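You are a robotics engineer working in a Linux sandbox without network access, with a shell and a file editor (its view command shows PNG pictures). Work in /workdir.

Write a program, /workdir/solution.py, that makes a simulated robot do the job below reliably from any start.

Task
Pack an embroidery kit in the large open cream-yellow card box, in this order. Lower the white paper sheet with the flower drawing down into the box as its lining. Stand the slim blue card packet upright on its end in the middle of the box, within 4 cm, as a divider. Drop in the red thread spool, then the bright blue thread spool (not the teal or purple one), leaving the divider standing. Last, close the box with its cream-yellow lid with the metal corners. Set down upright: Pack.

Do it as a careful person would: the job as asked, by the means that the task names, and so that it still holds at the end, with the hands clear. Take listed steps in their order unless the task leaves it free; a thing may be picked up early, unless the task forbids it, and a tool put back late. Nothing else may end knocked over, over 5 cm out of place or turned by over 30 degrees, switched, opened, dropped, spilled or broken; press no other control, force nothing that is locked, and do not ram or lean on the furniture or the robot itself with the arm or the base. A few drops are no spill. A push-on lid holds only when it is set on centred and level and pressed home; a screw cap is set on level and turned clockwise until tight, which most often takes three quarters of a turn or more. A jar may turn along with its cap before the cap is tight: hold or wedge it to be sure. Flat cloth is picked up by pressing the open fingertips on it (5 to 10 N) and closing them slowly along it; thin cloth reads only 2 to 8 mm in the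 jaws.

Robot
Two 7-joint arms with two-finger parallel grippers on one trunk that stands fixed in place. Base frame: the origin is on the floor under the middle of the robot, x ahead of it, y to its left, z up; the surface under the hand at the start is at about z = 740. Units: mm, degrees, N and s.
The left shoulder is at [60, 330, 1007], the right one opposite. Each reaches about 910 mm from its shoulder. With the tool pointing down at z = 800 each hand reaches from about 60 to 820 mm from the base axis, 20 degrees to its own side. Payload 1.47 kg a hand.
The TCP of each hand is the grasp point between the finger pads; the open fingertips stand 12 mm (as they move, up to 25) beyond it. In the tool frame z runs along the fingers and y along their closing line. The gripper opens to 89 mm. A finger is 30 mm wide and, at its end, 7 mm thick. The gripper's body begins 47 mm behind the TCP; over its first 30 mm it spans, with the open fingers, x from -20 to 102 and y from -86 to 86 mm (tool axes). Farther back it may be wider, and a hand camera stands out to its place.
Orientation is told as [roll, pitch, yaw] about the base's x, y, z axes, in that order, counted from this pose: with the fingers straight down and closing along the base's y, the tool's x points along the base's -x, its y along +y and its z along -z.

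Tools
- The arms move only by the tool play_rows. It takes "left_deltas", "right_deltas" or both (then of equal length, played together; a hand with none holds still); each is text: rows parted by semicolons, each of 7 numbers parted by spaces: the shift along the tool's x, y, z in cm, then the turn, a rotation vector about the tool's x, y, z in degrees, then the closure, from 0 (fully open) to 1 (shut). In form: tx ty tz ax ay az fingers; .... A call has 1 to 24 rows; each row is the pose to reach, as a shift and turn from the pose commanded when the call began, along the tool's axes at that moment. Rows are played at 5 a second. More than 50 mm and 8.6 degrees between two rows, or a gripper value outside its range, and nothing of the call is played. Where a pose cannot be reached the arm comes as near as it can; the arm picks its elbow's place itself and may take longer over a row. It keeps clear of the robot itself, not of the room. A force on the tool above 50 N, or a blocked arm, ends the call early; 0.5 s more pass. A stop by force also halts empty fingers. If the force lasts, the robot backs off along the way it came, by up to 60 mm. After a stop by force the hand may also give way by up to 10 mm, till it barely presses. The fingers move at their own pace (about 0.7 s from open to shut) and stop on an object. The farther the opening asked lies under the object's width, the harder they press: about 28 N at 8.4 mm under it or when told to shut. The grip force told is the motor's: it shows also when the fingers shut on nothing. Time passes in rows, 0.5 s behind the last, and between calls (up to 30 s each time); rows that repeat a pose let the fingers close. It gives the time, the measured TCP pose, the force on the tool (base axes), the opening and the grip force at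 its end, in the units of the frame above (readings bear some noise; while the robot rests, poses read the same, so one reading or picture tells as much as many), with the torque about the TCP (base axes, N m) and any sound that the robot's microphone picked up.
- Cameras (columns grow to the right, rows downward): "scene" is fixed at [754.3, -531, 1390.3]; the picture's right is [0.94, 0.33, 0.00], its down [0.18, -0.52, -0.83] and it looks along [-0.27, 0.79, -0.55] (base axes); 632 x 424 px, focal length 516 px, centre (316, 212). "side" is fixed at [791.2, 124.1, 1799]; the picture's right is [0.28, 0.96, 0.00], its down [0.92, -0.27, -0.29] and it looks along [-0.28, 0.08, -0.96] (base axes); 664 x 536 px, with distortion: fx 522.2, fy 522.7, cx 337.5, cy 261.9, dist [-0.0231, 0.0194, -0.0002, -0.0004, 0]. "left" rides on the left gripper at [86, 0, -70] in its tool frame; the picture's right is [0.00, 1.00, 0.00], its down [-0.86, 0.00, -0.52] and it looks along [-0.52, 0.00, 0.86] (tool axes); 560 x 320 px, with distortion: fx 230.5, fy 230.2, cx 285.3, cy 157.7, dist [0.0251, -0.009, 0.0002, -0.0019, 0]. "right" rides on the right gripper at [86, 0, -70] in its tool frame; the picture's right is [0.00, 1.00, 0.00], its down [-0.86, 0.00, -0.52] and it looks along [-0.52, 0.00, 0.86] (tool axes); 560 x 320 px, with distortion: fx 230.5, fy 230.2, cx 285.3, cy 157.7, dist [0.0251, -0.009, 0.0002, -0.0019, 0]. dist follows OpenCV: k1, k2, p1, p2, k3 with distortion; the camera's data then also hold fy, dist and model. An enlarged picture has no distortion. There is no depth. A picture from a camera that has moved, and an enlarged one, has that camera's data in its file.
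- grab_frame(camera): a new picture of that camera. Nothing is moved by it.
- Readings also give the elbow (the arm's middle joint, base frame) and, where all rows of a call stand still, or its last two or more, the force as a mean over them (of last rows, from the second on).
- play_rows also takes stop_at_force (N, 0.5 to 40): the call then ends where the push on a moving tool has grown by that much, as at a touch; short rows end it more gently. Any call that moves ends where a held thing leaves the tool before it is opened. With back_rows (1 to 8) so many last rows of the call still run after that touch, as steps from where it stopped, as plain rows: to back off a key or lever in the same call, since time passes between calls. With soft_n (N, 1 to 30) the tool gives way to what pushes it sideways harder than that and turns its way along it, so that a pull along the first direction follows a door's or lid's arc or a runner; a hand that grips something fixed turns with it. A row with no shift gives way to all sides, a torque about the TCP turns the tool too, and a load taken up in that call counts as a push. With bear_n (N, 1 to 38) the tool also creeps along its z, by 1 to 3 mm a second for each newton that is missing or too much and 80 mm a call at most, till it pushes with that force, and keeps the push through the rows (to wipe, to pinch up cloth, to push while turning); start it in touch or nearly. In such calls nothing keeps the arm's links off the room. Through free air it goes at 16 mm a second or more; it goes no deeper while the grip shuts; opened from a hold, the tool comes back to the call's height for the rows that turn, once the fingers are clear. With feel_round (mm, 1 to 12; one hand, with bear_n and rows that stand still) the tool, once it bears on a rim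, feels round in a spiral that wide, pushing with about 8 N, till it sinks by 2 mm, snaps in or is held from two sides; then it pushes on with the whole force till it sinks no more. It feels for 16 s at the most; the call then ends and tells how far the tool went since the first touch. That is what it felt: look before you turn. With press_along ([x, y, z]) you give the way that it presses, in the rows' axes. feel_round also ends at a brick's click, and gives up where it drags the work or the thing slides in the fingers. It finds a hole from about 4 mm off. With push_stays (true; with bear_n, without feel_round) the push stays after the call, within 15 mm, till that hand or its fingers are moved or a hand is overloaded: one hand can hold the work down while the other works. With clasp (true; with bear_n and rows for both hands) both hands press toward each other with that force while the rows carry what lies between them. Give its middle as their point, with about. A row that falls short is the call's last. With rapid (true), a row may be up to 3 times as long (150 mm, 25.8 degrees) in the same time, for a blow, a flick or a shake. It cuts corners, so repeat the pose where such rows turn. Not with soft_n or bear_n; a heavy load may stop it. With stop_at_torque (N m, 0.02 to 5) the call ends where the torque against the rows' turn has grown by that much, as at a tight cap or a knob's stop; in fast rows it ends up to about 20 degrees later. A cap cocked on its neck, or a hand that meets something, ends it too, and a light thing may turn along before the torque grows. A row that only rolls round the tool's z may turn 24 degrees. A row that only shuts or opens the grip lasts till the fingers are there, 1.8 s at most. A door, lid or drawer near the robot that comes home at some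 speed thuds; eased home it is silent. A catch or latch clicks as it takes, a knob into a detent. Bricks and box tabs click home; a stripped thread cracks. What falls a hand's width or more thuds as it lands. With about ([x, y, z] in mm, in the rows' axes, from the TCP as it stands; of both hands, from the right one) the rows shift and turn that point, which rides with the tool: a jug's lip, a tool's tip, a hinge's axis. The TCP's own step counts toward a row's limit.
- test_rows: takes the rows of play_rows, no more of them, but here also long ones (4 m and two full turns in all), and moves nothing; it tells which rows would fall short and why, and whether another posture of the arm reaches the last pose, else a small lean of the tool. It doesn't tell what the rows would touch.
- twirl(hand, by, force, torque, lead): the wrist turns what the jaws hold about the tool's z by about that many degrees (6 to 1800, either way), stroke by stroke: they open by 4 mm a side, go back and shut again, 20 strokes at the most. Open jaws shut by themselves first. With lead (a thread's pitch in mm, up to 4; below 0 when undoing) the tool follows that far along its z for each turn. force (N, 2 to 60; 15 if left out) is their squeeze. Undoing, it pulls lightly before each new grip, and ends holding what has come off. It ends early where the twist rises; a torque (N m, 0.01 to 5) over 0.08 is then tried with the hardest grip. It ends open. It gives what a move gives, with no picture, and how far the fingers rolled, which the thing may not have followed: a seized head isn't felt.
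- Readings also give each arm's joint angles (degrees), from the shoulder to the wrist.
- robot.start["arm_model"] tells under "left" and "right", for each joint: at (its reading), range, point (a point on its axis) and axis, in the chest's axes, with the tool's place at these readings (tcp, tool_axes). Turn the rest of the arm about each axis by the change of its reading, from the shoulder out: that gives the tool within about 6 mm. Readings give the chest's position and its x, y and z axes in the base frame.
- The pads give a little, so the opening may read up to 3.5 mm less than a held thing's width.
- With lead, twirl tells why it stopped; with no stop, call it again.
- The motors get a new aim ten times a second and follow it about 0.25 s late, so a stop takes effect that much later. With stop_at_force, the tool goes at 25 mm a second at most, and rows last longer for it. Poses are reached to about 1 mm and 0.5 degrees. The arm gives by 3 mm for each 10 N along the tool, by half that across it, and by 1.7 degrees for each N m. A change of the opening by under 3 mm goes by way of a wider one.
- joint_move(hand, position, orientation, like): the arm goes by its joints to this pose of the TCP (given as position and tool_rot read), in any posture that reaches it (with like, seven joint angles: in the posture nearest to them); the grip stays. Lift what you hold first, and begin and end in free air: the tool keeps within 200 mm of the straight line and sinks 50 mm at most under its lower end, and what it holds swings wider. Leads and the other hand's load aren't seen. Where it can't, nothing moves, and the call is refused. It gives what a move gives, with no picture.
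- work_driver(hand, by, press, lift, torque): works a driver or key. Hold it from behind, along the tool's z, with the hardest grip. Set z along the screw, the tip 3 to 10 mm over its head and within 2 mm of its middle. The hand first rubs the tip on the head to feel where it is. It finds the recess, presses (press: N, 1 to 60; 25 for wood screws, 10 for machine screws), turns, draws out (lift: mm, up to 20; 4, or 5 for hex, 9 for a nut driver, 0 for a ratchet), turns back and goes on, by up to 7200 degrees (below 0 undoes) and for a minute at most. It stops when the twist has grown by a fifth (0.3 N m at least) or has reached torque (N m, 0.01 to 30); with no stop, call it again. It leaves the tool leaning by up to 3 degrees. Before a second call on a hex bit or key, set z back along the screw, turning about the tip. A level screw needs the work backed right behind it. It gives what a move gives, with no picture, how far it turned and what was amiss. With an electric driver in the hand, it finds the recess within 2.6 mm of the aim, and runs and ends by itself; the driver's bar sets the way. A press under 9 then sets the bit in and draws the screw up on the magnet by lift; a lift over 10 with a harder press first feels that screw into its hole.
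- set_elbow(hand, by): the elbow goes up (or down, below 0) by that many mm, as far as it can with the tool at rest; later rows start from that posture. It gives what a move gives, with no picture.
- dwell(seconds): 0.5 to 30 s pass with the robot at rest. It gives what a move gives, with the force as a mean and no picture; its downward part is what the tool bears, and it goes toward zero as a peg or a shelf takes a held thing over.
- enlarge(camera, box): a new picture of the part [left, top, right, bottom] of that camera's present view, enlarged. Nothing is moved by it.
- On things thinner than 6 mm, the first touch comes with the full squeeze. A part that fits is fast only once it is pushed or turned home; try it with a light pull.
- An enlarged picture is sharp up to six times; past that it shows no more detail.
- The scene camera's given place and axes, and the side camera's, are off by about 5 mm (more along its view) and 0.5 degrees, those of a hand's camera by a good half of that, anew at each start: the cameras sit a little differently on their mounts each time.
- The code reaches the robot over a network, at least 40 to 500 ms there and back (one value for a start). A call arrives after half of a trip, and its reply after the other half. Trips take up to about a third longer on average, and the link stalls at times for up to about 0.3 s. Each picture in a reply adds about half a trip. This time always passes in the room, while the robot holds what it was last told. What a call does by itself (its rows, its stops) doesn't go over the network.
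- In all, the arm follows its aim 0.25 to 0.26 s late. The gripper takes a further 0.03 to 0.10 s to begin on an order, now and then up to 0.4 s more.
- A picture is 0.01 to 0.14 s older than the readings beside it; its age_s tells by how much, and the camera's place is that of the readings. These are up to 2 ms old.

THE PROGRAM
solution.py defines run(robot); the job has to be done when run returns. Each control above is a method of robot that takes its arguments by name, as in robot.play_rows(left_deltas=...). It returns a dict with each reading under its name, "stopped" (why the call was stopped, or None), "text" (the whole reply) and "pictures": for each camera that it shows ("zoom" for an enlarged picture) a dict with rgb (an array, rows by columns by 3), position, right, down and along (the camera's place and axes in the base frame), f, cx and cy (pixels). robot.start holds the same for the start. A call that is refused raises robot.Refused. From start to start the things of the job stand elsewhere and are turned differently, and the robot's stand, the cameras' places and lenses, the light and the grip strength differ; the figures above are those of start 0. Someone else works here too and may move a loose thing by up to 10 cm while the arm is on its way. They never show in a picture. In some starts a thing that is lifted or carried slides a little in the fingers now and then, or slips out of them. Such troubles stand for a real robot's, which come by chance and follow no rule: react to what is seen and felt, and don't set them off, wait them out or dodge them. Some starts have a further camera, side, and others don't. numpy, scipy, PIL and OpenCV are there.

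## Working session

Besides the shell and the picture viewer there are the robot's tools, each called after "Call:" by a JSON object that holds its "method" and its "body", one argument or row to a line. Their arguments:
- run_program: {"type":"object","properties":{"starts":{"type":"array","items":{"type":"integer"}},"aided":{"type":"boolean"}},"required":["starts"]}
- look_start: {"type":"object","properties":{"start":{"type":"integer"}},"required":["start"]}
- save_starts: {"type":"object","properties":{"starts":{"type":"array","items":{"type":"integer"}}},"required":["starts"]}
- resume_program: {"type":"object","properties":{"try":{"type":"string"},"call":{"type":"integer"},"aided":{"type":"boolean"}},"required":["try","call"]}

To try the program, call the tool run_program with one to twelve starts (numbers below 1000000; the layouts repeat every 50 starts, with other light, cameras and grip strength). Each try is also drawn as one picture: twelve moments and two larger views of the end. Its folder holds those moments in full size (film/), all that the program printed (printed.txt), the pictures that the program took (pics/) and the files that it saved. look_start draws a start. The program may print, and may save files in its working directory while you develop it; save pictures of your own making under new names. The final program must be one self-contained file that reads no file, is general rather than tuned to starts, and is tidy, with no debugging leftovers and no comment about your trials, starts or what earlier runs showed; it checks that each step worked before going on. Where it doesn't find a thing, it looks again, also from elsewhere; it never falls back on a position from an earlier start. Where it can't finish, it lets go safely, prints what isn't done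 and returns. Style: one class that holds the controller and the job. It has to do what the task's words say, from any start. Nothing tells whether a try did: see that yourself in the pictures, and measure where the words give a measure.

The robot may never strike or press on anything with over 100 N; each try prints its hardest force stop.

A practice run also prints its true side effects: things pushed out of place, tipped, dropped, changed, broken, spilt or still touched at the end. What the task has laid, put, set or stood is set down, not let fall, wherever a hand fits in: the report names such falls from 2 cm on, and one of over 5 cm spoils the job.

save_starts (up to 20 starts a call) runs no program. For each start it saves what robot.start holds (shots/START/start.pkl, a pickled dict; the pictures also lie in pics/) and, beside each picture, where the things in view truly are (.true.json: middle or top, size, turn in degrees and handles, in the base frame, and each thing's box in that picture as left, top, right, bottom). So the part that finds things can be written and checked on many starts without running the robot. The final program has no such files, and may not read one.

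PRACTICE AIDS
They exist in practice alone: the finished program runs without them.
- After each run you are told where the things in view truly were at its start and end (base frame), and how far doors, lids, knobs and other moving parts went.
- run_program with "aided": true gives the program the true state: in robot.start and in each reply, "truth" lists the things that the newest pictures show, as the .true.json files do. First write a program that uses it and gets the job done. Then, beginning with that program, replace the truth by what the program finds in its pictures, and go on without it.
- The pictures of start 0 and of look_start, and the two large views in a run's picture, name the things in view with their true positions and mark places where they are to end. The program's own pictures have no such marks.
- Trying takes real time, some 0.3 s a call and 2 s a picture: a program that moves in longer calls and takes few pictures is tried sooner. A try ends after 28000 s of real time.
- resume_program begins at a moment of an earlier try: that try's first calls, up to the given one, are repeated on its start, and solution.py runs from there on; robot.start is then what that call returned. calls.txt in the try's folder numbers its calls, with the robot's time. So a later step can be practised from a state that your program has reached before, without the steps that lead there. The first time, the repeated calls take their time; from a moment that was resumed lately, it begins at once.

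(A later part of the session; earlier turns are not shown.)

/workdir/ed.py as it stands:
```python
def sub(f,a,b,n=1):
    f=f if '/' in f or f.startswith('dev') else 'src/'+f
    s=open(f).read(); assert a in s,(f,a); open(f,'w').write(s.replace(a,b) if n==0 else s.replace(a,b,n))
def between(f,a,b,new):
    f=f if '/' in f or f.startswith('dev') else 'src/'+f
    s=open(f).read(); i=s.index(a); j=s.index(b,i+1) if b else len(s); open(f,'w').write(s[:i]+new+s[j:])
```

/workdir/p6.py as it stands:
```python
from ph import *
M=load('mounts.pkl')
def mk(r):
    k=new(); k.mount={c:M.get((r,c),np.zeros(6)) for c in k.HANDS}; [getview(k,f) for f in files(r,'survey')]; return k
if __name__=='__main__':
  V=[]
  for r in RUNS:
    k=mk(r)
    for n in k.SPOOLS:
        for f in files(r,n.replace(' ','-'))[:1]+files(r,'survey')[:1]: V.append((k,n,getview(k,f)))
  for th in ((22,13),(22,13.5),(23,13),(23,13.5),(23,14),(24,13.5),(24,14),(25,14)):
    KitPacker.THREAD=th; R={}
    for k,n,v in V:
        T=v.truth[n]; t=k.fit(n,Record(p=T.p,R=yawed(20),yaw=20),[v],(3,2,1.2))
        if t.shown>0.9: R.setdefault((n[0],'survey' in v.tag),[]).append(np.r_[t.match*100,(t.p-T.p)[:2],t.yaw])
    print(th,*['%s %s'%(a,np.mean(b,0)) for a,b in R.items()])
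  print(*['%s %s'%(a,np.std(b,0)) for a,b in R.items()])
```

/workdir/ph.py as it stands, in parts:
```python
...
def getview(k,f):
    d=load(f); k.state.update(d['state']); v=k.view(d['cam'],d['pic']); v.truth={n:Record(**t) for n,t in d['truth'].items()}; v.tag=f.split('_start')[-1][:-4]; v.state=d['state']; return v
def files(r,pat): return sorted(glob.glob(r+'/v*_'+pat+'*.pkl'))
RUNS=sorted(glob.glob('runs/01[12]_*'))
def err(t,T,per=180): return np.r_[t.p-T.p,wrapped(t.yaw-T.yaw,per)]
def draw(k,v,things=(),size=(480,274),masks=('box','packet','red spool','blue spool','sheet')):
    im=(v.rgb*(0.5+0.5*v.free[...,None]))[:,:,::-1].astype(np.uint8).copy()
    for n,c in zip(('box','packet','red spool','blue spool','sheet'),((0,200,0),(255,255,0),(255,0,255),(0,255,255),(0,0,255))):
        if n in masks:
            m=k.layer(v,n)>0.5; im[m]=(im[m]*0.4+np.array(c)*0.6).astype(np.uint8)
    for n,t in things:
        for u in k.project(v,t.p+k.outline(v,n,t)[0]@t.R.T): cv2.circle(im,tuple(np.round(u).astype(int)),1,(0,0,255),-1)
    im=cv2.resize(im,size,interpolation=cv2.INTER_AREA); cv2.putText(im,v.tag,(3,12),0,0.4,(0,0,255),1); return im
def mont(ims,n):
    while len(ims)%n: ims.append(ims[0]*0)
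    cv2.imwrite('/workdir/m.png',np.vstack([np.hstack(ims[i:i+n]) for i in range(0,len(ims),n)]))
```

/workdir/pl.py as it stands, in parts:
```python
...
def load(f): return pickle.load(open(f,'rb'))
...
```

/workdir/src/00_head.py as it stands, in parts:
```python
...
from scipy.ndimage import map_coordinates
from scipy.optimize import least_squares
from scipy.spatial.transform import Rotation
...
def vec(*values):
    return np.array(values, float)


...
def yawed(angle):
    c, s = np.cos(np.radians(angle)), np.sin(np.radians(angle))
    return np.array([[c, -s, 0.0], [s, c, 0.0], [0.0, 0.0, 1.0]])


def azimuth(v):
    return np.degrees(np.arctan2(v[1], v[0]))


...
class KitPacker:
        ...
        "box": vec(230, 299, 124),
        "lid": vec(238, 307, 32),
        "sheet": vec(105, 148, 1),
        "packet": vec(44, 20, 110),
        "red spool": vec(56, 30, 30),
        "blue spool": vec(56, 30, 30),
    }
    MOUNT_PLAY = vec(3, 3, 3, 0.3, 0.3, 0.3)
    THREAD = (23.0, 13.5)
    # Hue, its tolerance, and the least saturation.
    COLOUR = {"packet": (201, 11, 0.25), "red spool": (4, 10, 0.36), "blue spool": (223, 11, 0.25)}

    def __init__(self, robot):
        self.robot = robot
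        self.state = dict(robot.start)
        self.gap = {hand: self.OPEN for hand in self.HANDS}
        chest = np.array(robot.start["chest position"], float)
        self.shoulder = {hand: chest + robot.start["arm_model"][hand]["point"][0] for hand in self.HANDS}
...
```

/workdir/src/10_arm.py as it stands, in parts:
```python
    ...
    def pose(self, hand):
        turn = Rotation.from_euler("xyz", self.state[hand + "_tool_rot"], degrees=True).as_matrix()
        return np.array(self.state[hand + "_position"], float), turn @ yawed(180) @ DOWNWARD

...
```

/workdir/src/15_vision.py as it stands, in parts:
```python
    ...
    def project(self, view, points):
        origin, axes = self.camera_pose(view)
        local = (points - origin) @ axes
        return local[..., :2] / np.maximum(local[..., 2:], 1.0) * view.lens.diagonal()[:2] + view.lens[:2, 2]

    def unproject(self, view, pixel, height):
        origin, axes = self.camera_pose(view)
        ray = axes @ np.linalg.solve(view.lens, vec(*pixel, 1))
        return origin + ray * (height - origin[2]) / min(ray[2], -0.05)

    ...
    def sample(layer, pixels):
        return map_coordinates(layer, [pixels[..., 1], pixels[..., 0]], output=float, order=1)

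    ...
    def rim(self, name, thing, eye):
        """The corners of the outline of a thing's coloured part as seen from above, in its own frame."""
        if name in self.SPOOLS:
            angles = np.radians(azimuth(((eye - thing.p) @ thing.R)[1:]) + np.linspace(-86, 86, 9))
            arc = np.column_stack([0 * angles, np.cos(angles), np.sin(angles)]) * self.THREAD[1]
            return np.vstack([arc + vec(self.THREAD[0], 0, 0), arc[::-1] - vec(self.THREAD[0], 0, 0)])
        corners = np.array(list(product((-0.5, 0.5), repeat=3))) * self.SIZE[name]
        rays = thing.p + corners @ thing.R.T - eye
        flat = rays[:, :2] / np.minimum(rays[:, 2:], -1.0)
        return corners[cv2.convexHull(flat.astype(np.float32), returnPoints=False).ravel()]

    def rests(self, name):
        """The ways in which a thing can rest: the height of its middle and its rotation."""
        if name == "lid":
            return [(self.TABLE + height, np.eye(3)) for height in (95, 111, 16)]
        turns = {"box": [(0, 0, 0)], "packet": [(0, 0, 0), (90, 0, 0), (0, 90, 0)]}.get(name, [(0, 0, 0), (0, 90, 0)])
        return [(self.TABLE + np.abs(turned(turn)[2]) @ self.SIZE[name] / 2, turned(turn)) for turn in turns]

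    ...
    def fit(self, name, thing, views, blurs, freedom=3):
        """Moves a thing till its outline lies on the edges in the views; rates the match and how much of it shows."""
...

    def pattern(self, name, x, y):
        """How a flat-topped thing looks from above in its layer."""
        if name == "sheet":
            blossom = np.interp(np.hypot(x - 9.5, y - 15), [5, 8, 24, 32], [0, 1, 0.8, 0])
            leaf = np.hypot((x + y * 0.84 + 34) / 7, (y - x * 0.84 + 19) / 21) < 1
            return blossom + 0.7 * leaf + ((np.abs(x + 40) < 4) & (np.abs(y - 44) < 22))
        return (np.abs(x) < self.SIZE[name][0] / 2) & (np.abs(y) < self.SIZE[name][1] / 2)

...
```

View /workdir/m.png

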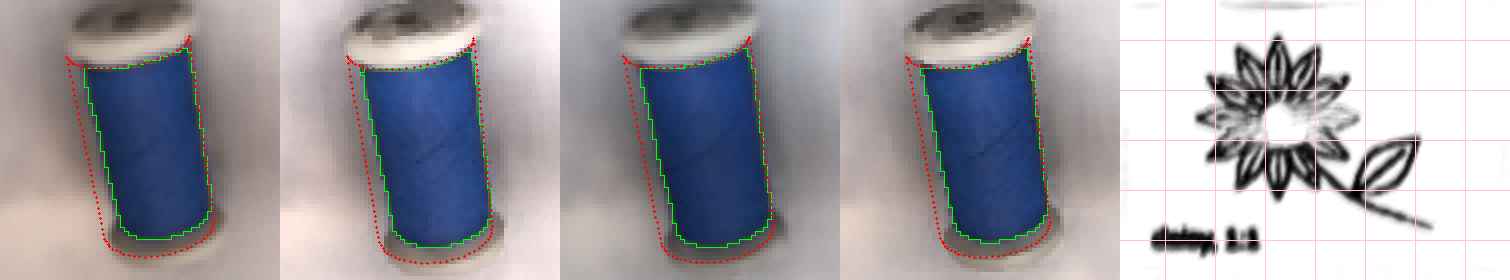

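```bash
cd /workdir && python3 - <<'E'
from ed import *
sub('00_head.py','    THREAD = (23.0, 13.5)\n','    THREAD = {"red spool": (22.5, 14.0), "blue spool": (21.5, 11.3)}\n')
sub('00_head.py','import least_squares','import least_squares, minimize')
between('15_vision.py','            angles = np.radians(azimuth(((eye','        corners = np.array','''            end, radius = self.THREAD[name]
            angles = np.radians(azimuth(((eye - thing.p) @ thing.R)[1:]) + np.linspace(-86, 86, 9))
            arc = np.column_stack([0 * angles + end, radius * np.cos(angles), radius * np.sin(angles)])
            return np.vstack([arc, arc[::-1] * vec(-1, 1, 1)])
''')
between('15_vision.py','    def pattern(',None,'''    def drawings(self, view):
        """Poses of the sheet, from matching the daisy with its leaf and caption to the ink in a view."""
        x, y = np.mgrid[-50:51:2.0, -72:73:2.0].reshape(2, -1)
        points, blossom = np.column_stack([x, y, 0 * x]), vec(9, 15, 0)
        drawing = np.interp(np.linalg.norm(points - blossom, axis=1), [5, 8, 22, 33], [0, 1, 0.8, 0])
        for start, end, width in (((-39.5, 26), (-39.5, 62), 5), ((-16, -21), (-3, -37), 6), ((-20, -14), (-34, -46), 2)):
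            stroke = np.linspace(start, end, 15)
            drawing += np.exp(-(np.hypot(x - stroke[:, :1], y - stroke[:, 1:]).min(axis=0) / width) ** 4)

        def unlikeness(pose):
            pixels = self.project(view, vec(*pose[:2], self.TABLE + 1) + (points - blossom) @ yawed(pose[2]).T)
            free = self.sample(view.free, pixels)
            ink = self.sample(self.layer(view, "sheet", 1.2), pixels)
            ink, expected = ((values - values @ free / (free.sum() + 1)) * free for values in (ink, drawing))
            return -(ink @ expected) / (np.linalg.norm(ink) + 0.5) / np.linalg.norm(drawing - drawing.mean())

        found, density = [], self.layer(view, "sheet", 10) * view.free
        for _ in range(4):
            peak = cv2.minMaxLoc(density)[3]
            cv2.circle(density, peak, 30, 0, -1)
            start = min((vec(*self.unproject(view, peak, self.TABLE)[:2], yaw) for yaw in range(0, 360, 12)), key=unlikeness)
            best = minimize(unlikeness, start, method="Nelder-Mead", options=dict(
                initial_simplex=start + 6 * np.eye(4, 3), xatol=0.3, fatol=0.002))
            R = yawed(best.x[2])
            found.append(Record(p=vec(*best.x[:2], self.TABLE) - R @ blossom, R=R, yaw=best.x[2], match=-best.fun, shown=1.0))
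        return found

    def rectangles(self, name, views):
        """The two places where a cream rectangle as large as the box or lid shows best at the height of the rim."""
        cell, half = 8.0, self.SIZE[name][:2, None, None] / 2
        grid = np.stack(np.mgrid[0:1100:cell, -650:950:cell, self.RIM - 6:self.RIM - 5], axis=-1)[:, :, 0]
        seen = plan = 0
        for view in views:
            pixels = self.project(view, grid)
            free = self.sample(view.free, pixels)
            seen, plan = seen + free, plan + free * (self.sample(self.layer(view, name, 1.5), pixels) - 0.5)
        plan, yaws, scores = plan / np.maximum(seen, 1), np.arange(0, 180, 6), []
        for yaw in yaws:
            beyond = (np.abs(np.tensordot(yawed(-yaw)[:2, :2], np.mgrid[-27:28, -27:28] * cell, 1)) - half).max(axis=0)
            inside, around = beyond < 0, (beyond >= 0) & (beyond < 2 * cell)
            scores.append(cv2.filter2D(plan, -1, inside / inside.sum() - around / around.sum(), borderType=cv2.BORDER_CONSTANT))
        best, turn, found = np.max(scores, axis=0), yaws[np.argmax(scores, axis=0)], []
        for _ in range(2):
            at = np.unravel_index(best.argmax(), best.shape)
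            found.append((grid[at][:2], float(turn[at])))
            best[np.linalg.norm(grid - grid[at], axis=2) < 150] = -1
        return found

    def blobs(self, name, view):
        """Poses of a small thing, fitted to each patch of its colour that is about as large as it."""
        layer = cv2.morphologyEx(self.layer(view, name), cv2.MORPH_CLOSE, np.ones((3, 3)))
        count, _, stats, middles = cv2.connectedComponentsWithStats(layer.astype(np.uint8))
        found = []
        for blob, (height, R) in product(range(1, count), self.rests(name)):
            p = self.unproject(view, middles[blob], height)
            area = stats[blob, 4] * ((p - view.origin) @ view.axes[:, 2] / view.lens[0, 0]) ** 2
            if 150 < p[0] < 900 and abs(p[1]) < 780 and 300 < area < 4 * self.SIZE[name][0] * self.SIZE[name][2]:
                tries = [self.fit(name, Record(p=p, R=yawed(yaw) @ R, yaw=yaw), [view], (6, 3) if stats[blob, 4] > 700 else (3,))
                         for yaw in range(0, 180, 30)]
                found.append(self.fit(name, max(tries, key=lambda thing: thing.match), [view], (2, 1.2)))
        return found

    def evenness(self, name, thing, views):
        """Near 1 for the lid's even top, much less for the shaded inside of the open box."""
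        points = np.array(list(product(np.linspace(-0.47, 0.47, 21), np.linspace(-0.47, 0.47, 21), [0.5]))) * self.SIZE[name]
        ratios = []
        for view in views:
            pixels = self.project(view, thing.p + points @ thing.R.T)
            cream = pixels[self.sample(self.layer(view, name), pixels) > 0.99]
            if len(cream) > 40:
                blue = self.sample(view.rgb[..., 2], cream)
                ratios.append(np.percentile(blue, 15) / np.percentile(blue, 85))
        return np.median(ratios) if ratios else np.nan

    def candidates(self, name, views):
        if name == "sheet":
            return [thing for view in views for thing in self.drawings(view)]
        if name in ("box", "lid"):
            return [self.fit(name, Record(p=vec(*middle, height), R=yawed(yaw), yaw=yaw), views, (6, 3, 1.5))
                    for middle, yaw in self.rectangles(name, views) for height, _ in self.rests(name)]
        return [thing for view in views for thing in self.blobs(name, view)]
''')
E
cat > p7.py <<'E'
from p6 import *
for r in RUNS:
    k=mk(r); line=r[14:]
    for vs in ([getview(k,f) for f in files(r,'survey')],[getview(k,files(r,'sheet')[0])],[getview(k,files(r,'sheet')[-1])],[getview(k,files(r,'held-sheet')[-1])]):
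        T=vs[0].truth['sheet']; t0=time.time(); c=sorted(k.candidates('sheet',vs),key=lambda t:-t.match)
        good=[t for t in c if np.linalg.norm(err(t,T)[:2])<40]; bad=[t for t in c if np.linalg.norm(err(t,T)[:2])>=40]
        line+=' | '+' '.join('%s %.2f'%(err(t,T,90)[[0,1,3]],t.match) for t in good[:1])+' X %.2f'%(bad[0].match if bad else 0)
    print(line,'%.1fs'%(time.time()-t0))
E
python3 p7.py
cat > p9.py <<'E'
from p6 import *
import collections
S=collections.defaultdict(list)
for r in RUNS:
    k=mk(r)
    for f in sorted(glob.glob(r+'/v*_left.pkl')):
        tag=f.split('_')[-2]
        names={'survey':['packet','red spool','blue spool'],'packet':['packet'],'red-spool':['red spool','packet'],'blue-spool':['blue spool','packet'],'box-for-lid':['packet','red spool','blue spool'],'find':['packet','red spool','blue spool']}.get(tag,[])
        if not names: continue
        v=getview(k,f)
        for n in names:
            T=v.truth[n]; c=k.candidates(n,[v]); inb=abs(T.p[2]%1+T.p[2]-(799 if n=='packet' else 759))<2.5
            good=[t for t in c if np.linalg.norm(t.p-T.p)<12]; bad=[t for t in c if np.linalg.norm(t.p-T.p)>=12 and t.shown>0.8]
            g=max(good,key=lambda t:t.match,default=None); b=max(bad,key=lambda t:t.match,default=None)
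            S[tag,n,bool(inb)].append((v.tag,g and np.r_[g.match,g.shown,err(g,T)],b and (b.match,b.p,np.linalg.norm((b.p-T.p)[:2]))))
pickle.dump(dict(S),open('S.pkl','wb'))
for key,L in S.items():
    G=np.array([g for _,g,_ in L if g is not None and g[1]>0.8]).reshape(-1,6); B=[b for _,_,b in L if b]
    print(key,len(L),'found',len(G),'match min/med',*(np.round([G[:,0].min(),np.median(G[:,0])],2).tolist() if len(G) else []),'maxerr',abs(G[:,[2,3,5]]).max(0) if len(G) else '', 'wrong-rest max %.2f'%max([b[0] for b in B if b[2]<70],default=0),'elsewhere %.2f'%max([b[0] for b in B if b[2]>=70],default=0),'beaten',sum(1 for _,g,b in L if g is not None and b and g[1]>.8 and b[0]>g[0]-0.03))
E
time python3 p9.py
```

```text
0 | [-0.7  0.3  0. ] 0.76 X 0.42 | [-2.   0.3 -0.4] 0.73 X 0.00 | [-2.4 -0.4 -0.4] 0.70 X 0.26 |  X 0.50 0.8s
20 | [-1.1  1.6 -0.3] 0.63 X 0.42 | [-1.7  0.3 -0.5] 0.75 X 0.00 | [-2.7 -0.9 -1.3] 0.84 X 0.00 |  X 0.53 0.9s
38 | [-1.2  1.2  0. ] 0.80 X 0.44 | [-1.  -0.7 -1. ] 0.72 X 0.00 | [-0.7 -1.8  0.1] 0.71 X 0.38 |  X 0.49 0.9s
9 | [-2.  -0.1 -0.3] 0.85 X 0.47 | [20.8  9.3  5.7] 0.56 X 0.30 | [ 0.1  0.2 -0.1] 0.82 X 0.16 |  X 0.30 0.8s
1 | [-1.9  0.4 -0.6] 0.79 X 0.42 | [-1.7  0.3 -0.7] 0.83 X 0.00 |  X 0.30 |  X 0.56 0.9s
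10 | [-1.9  0.4 -0.4] 0.84 X 0.43 | [-2.  -0.1 -0.5] 0.74 X 0.00 | [-3.8  1.1 -2. ] 0.77 X 0.00 |  X 0.39 0.8s
14 |  X 0.43 | [-1.7  1.  -0.2] 0.75 X 0.00 | [-3.2  0.7 -1.7] 0.79 X 0.18 |  X 0.38 0.9s
18 | [-2.2  1.  -0.6] 0.85 X 0.37 | [-1.5  0.2 -0.6] 0.82 X 0.00 | [-0.1  1.8 -1.5] 0.84 X 0.00 |  X 0.46 0.8s
2 | [-1.5  1.4 -0.5] 0.84 X 0.42 | [-0.8  1.5 -0.5] 0.74 X 0.00 | [-2.5  0.8 -1.5] 0.78 X 0.22 |  X 0.37 1.1s
23 | [-0.8  1.8 -2. ] 0.73 X 0.39 | [ 0.1  1.3 -0.9] 0.75 X 0.00 | [ 0.2 -3.9 -1.6] 0.73 X 0.17 |  X 0.50 0.8s
3 | [-1.   1.9 -0.2] 0.80 X 0.39 | [-2.6  0.9 -0.7] 0.75 X 0.00 | [-1.3  2.2 -0.7] 0.69 X 0.21 |  X 0.36 0.9s
30 | [-0.7  0.8 -1.1] 0.85 X 0.44 | [24.6  9.2  6.8] 0.57 X 0.00 | [ 1.  -0.6 -0.2] 0.85 X 0.32 | [ 16.4 -30.2 -29.2] 0.30 X 0.48 0.8s
33 | [ 0.7  1.1 -0.1] 0.84 X 0.41 | [ 0.8 -0.6 -0.6] 0.76 X 0.00 | [ 0.9  4.1 -1.6] 0.81 X 0.00 |  X 0.45 0.8s
39 | [-0.3  2.1 -0.3] 0.79 X 0.40 | [-0.1  0.7 -0.7] 0.70 X 0.00 | [-1.9  1.1 -1.5] 0.72 X 0.26 |  X 0.50 1.0s
5 | [-1.6  1.7 -0.5] 0.79 X 0.38 | [-0.5  0.2 -0.6] 0.67 X 0.00 | [-0.1  3.5  1.5] 0.55 X 0.33 |  X 0.43 0.9s
7 | [-0.9  1.6 -0.5] 0.84 X 0.41 | [-1.3 -0.  -0.8] 0.80 X 0.00 | [ -8.8   0.9 -32.4] 0.49 X 0.17 |  X 0.37 0.8s
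('survey', 'packet', False) 48 found 30 match min/med 0.52 0.74 maxerr [ 8.4  5.1 45.6] wrong-rest max 0.85 elsewhere 0.59 beaten 2
('survey', 'red spool', False) 48 found 24 match min/med 0.77 0.81 maxerr [ 2.9  2.8 10.9] wrong-rest max 0.84 elsewhere 0.00 beaten 4
('survey', 'blue spool', False) 48 found 24 match min/med 0.72 0.8 maxerr [ 3.7  3.1 11.4] wrong-rest max 0.94 elsewhere 0.32 beaten 3
('packet', 'packet', False) 17 found 16 match min/med 0.64 0.83 maxerr [8.6 1.9 1.1] wrong-rest max 0.58 elsewhere 0.00 beaten 0
('packet', 'packet', True) 15 found 6 match min/med 0.63 0.7 maxerr [10.2  7.7  1.4] wrong-rest max 0.57 elsewhere 0.00 beaten 0
('red-spool', 'red spool', False) 15 found 15 match min/med 0.73 0.76 maxerr [3.2 1.5 9.4] wrong-rest max 0.51 elsewhere 0.00 beaten 0
('red-spool', 'packet', True) 30 found 4 match min/med 0.77 0.8 maxerr [4.9 2.7 0.9] wrong-rest max 0.56 elsewhere 0.62 beaten 0
('red-spool', 'red spool', True) 15 found 15 match min/med 0.78 0.82 maxerr [ 3.   2.3 89.6] wrong-rest max 0.75 elsewhere 0.49 beaten 0
('blue-spool', 'blue spool', False) 15 found 15 match min/med 0.75 0.76 maxerr [2.9 1.3 9.6] wrong-rest max 0.57 elsewhere 0.65 beaten 0
('blue-spool', 'packet', True) 30 found 7 match min/med 0.63 0.72 maxerr [ 8.9  7.6 22.5] wrong-rest max 0.74 elsewhere 0.63 beaten 0
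('blue-spool', 'blue spool', True) 15 found 15 match min/med 0.78 0.82 maxerr [ 2.5  2.6 77.8] wrong-rest max 0.84 elsewhere 0.00 beaten 4
('box-for-lid', 'packet', True) 15 found 15 match min/med 0.81 0.87 maxerr [1.7 1.6 1.2] wrong-rest max 0.31 elsewhere 0.00 beaten 0
('box-for-lid', 'red spool', True) 15 found 15 match min/med 0.82 0.85 maxerr [ 2.1  2.6 89.7] wrong-rest max 0.72 elsewhere 0.00 beaten 0
('box-for-lid', 'blue spool', True) 15 found 15 match min/med 0.76 0.81 maxerr [ 4.2  7.6 76.7] wrong-rest max 0.71 elsewhere 0.00 beaten 0
('find', 'packet', True) 14 found 0 match min/med maxerr  wrong-rest max 0.00 elsewhere 0.48 beaten 0
('find', 'red spool', True) 14 found 0 match min/med maxerr  wrong-rest max 0.00 elsewhere 0.00 beaten 0
('find', 'blue spool', True) 14 found 0 match min/med maxerr  wrong-rest max 0.00 elsewhere 0.28 beaten 0
real	3m13.228s
user	3m4.838s
sys	0m2.268s
```

```bash
cd /workdir && cat > p10.py <<'E'
from p6 import *
S=load('S.pkl'); ims=[]
for key in (('packet','packet',False),('packet','packet',True)):
  for tag,g,b in S[key]:
    if g is None or g[1]<=0.8 or g[0]<0.7 or abs(g[2:4]).max()>4:
        r=[r for r in RUNS if r.endswith('start'+tag.split('/')[0])][0]; k=mk(r); v=getview(k,r+'/'+tag.split('/')[1]+'.pkl'); T=v.truth['packet']
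        c=sorted(k.candidates('packet',[v]),key=lambda t:-t.match)
        print(tag,[(round(t.match,2),round(t.shown,2),err(t,T)) for t in c[:2]],T.tilt)
        ims.append(draw(k,v,[('packet',c[0])] if c else [],(560,320),('packet',))[20:280,160:400])
mont(ims[:14],7)
E
python3 p10.py | sed 's/np.float64//g;s/array//g'
```

```text
0/v10_packet_left [((0.77), (0.68), ([-1.5,  2.1,  0. , -7.2])), ((0.52), (0.54), ([-29.6,  23.9, -33. , -22.2]))] 0
38/v08_packet_left [((0.64), (1.0), ([-8.6,  1.9,  0. ,  1.1])), ((0.42), (1.0), ([-42.9,   9.6, -33. ,   2.4]))] 0
0/v14_packet_left [((0.41), (1.0), ([-33.7,   1. ,  -4. ,  -6.8])), ((0.25), (1.0), ([-40.1,  -3.4, -37. ,  -0.2]))] 0
20/v11_packet_left [((0.5), (1.0), ([-14.3,  -3. ,  -4. ,  -1.4])), ((0.31), (1.0), ([-41.9, -13.1, -37. ,   0.4]))] 0
38/v11_packet_left [((0.58), (1.0), ([-13.8,   0.3,  -4. ,   1.6])), ((0.34), (1.0), ([-43.3,  -0.8, -37. ,   2. ]))] 1
9/v11_packet_left [((0.65), (1.0), ([ 0.7, -2.9, -4. , -0.6])), ((0.43), (1.0), ([  0.3, -36.5, -37. ,  -2.5]))] 0
1/v11_packet_left [((0.39), (1.0), ([-30.1,  -9.6,  -5. ,   9.8])), ((0.26), (1.0), ([-21. ,   1.6, -50. , -89.3]))] 2
10/v11_packet_left [((0.43), (1.0), ([-26.2,  -1.2,  -4. ,   0.1])), ((0.17), (1.0), ([-29.5,  -1. , -37. ,  -8.5]))] 0
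14/v11_packet_left [((0.4), (1.0), ([-26.1,  -1.5,  -4. ,   6.4])), ((0.17), (1.0), ([-30.5,  -0.1, -37. ,   7.2]))] 0
2/v11_packet_left [((0.66), (1.0), ([-9.7,  1.3, -4. ,  1.5])), ((0.39), (1.0), ([-43.9,  -2.1, -37. ,   4.1]))] 0
23/v11_packet_left [((0.69), (1.0), ([-0.1, -7.1, -4. , -0.2])), ((0.37), (1.0), ([  2.7, -42.2, -37. ,   4.4]))] 0
3/v11_packet_left [((0.44), (1.0), ([-23.5,   3.7,  -4. ,  -6.6])), ((0.25), (1.0), ([-60.8,  10.5, -37. ,  -7.6]))] 0
39/v11_packet_left [((0.37), (1.0), ([-30.5,  13.4,  -4. ,  -9.7])), ((0.26), (1.0), ([-19.9,  15.9, -49. ,  89.3]))] 0
5/v11_packet_left [((0.73), (1.0), ([-6.7,  0.2, -4. ,  0.8])), ((0.42), (1.0), ([-36.7,  -1.5, -37. ,   2.3]))] 0
7/v23_packet_left [((0.48), (1.0), ([-27.1,   0.9,  -4. ,  -0.6])), ((0.16), (1.0), ([-23.6,   1.6, -37. ,  -6.3]))] 0
```

View /workdir/m.png

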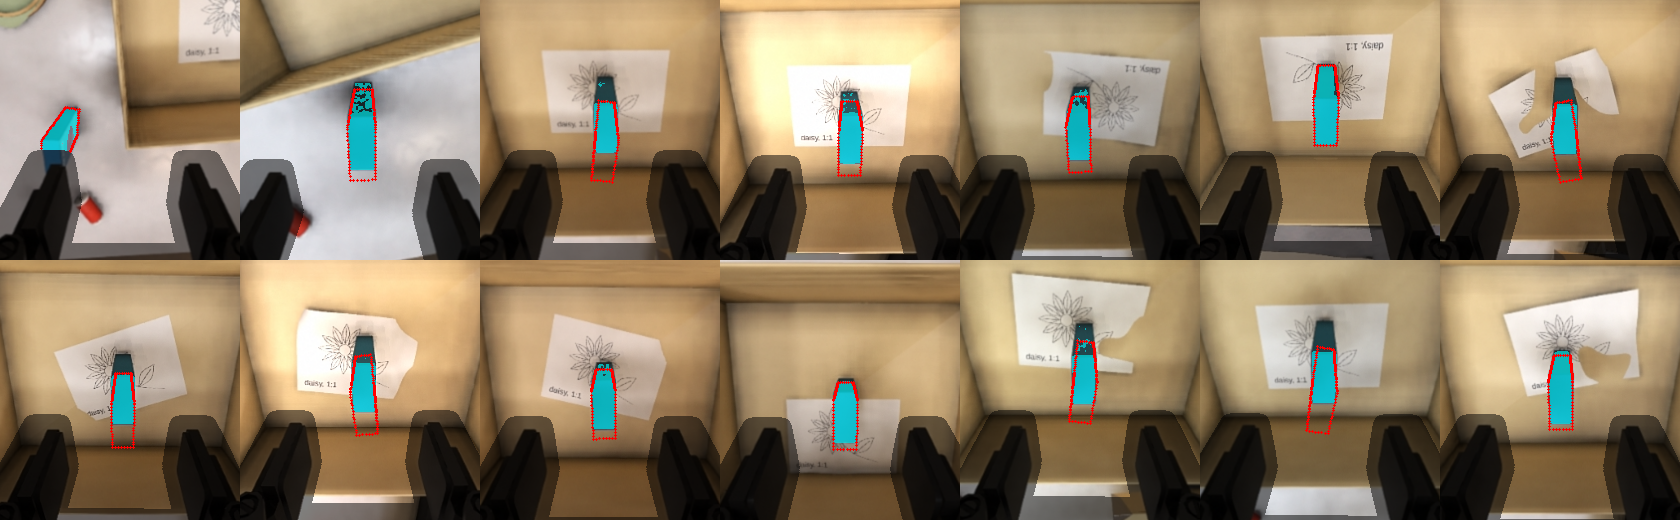

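```bash
cd /workdir && cat > p11.py <<'E'
from p6 import *
for r in RUNS:
    f=files(r,'packet')
    if len(f)<2: continue
    k=mk(r); out=[]
    for g in (f[-1],files(r,'red-spool')[-1],files(r,'blue-spool')[-1]):
      v=getview(k,g); T=v.truth['packet']; e=(v.origin-T.p)@T.R
      for ax,h in ((0,22),(1,10)):
        if abs(e[ax])>h+25:
          for z in (-35,35):
            q=np.zeros(3); q[ax]=h*np.sign(e[ax]); q[2]=z; u=k.project(v,T.p+T.R@q).round().astype(int)
            if 0<u[1]<319 and 0<u[0]<559 and v.free[u[1],u[0]]:
                c=(v.rgb[u[1],u[0]]/k.white['left'][1]).astype('f'); H=cv2.cvtColor(c[None,None],cv2.COLOR_RGB2HSV)[0,0]; out.append('%s%d/%.2f/%d'%('nb'[ax],*H))
    print(r[14:],*out)
E
python3 p11.py
```

```text
0 n187/0.45/51 n187/0.55/70 b189/0.35/103 b201/0.46/110 b173/0.28/74
20 n189/0.43/73 n189/0.53/97 b180/0.30/88 b199/0.38/107 b188/0.35/120 b201/0.42/133
38 n188/0.52/53 n190/0.57/66 n198/0.31/77 n198/0.62/86 b190/0.39/93 b201/0.47/105
9 n194/0.56/56 n191/0.60/73 b169/0.34/71 b189/0.34/81 n199/0.51/76 n198/0.57/89
1 n186/0.45/54 n182/0.53/70 n178/0.33/58 n194/0.49/80 b167/0.27/76 b193/0.38/87
10 n189/0.46/49 n188/0.52/66 n141/0.04/126 n197/0.59/87 b188/0.33/86 b202/0.44/87
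14 n187/0.46/70 n188/0.53/89 b184/0.31/114 b199/0.44/120 n197/0.29/81 n197/0.58/100
18 n196/0.63/59 n195/0.67/70 b172/0.30/79 n201/0.56/77 n200/0.60/87
2 n190/0.47/53 n190/0.52/66 n198/0.26/72 n196/0.60/80 n187/0.35/63 n195/0.55/81
23 n174/0.22/45 n189/0.52/67 b161/0.30/62 b180/0.30/61 n183/0.33/48 n196/0.61/76
3 n189/0.50/61 n191/0.55/79 b176/0.29/76 b190/0.32/86 b187/0.33/88 b199/0.46/91
33 n195/0.57/61 n193/0.63/79 n202/0.53/70 n198/0.58/84 b176/0.38/69 b192/0.37/79
39 n185/0.50/58 n186/0.55/68 b174/0.33/77 b183/0.29/79 n200/0.16/109 n196/0.32/97 b191/0.38/100 b201/0.45/102
5 n193/0.50/64 n192/0.58/82 b167/0.29/85 b182/0.34/77 b183/0.28/94 b196/0.41/102
7 n180/0.42/55 n186/0.50/68 n122/0.11/55 n195/0.43/77 b147/0.26/71 b176/0.26/68 b175/0.29/78 b198/0.43/103
```

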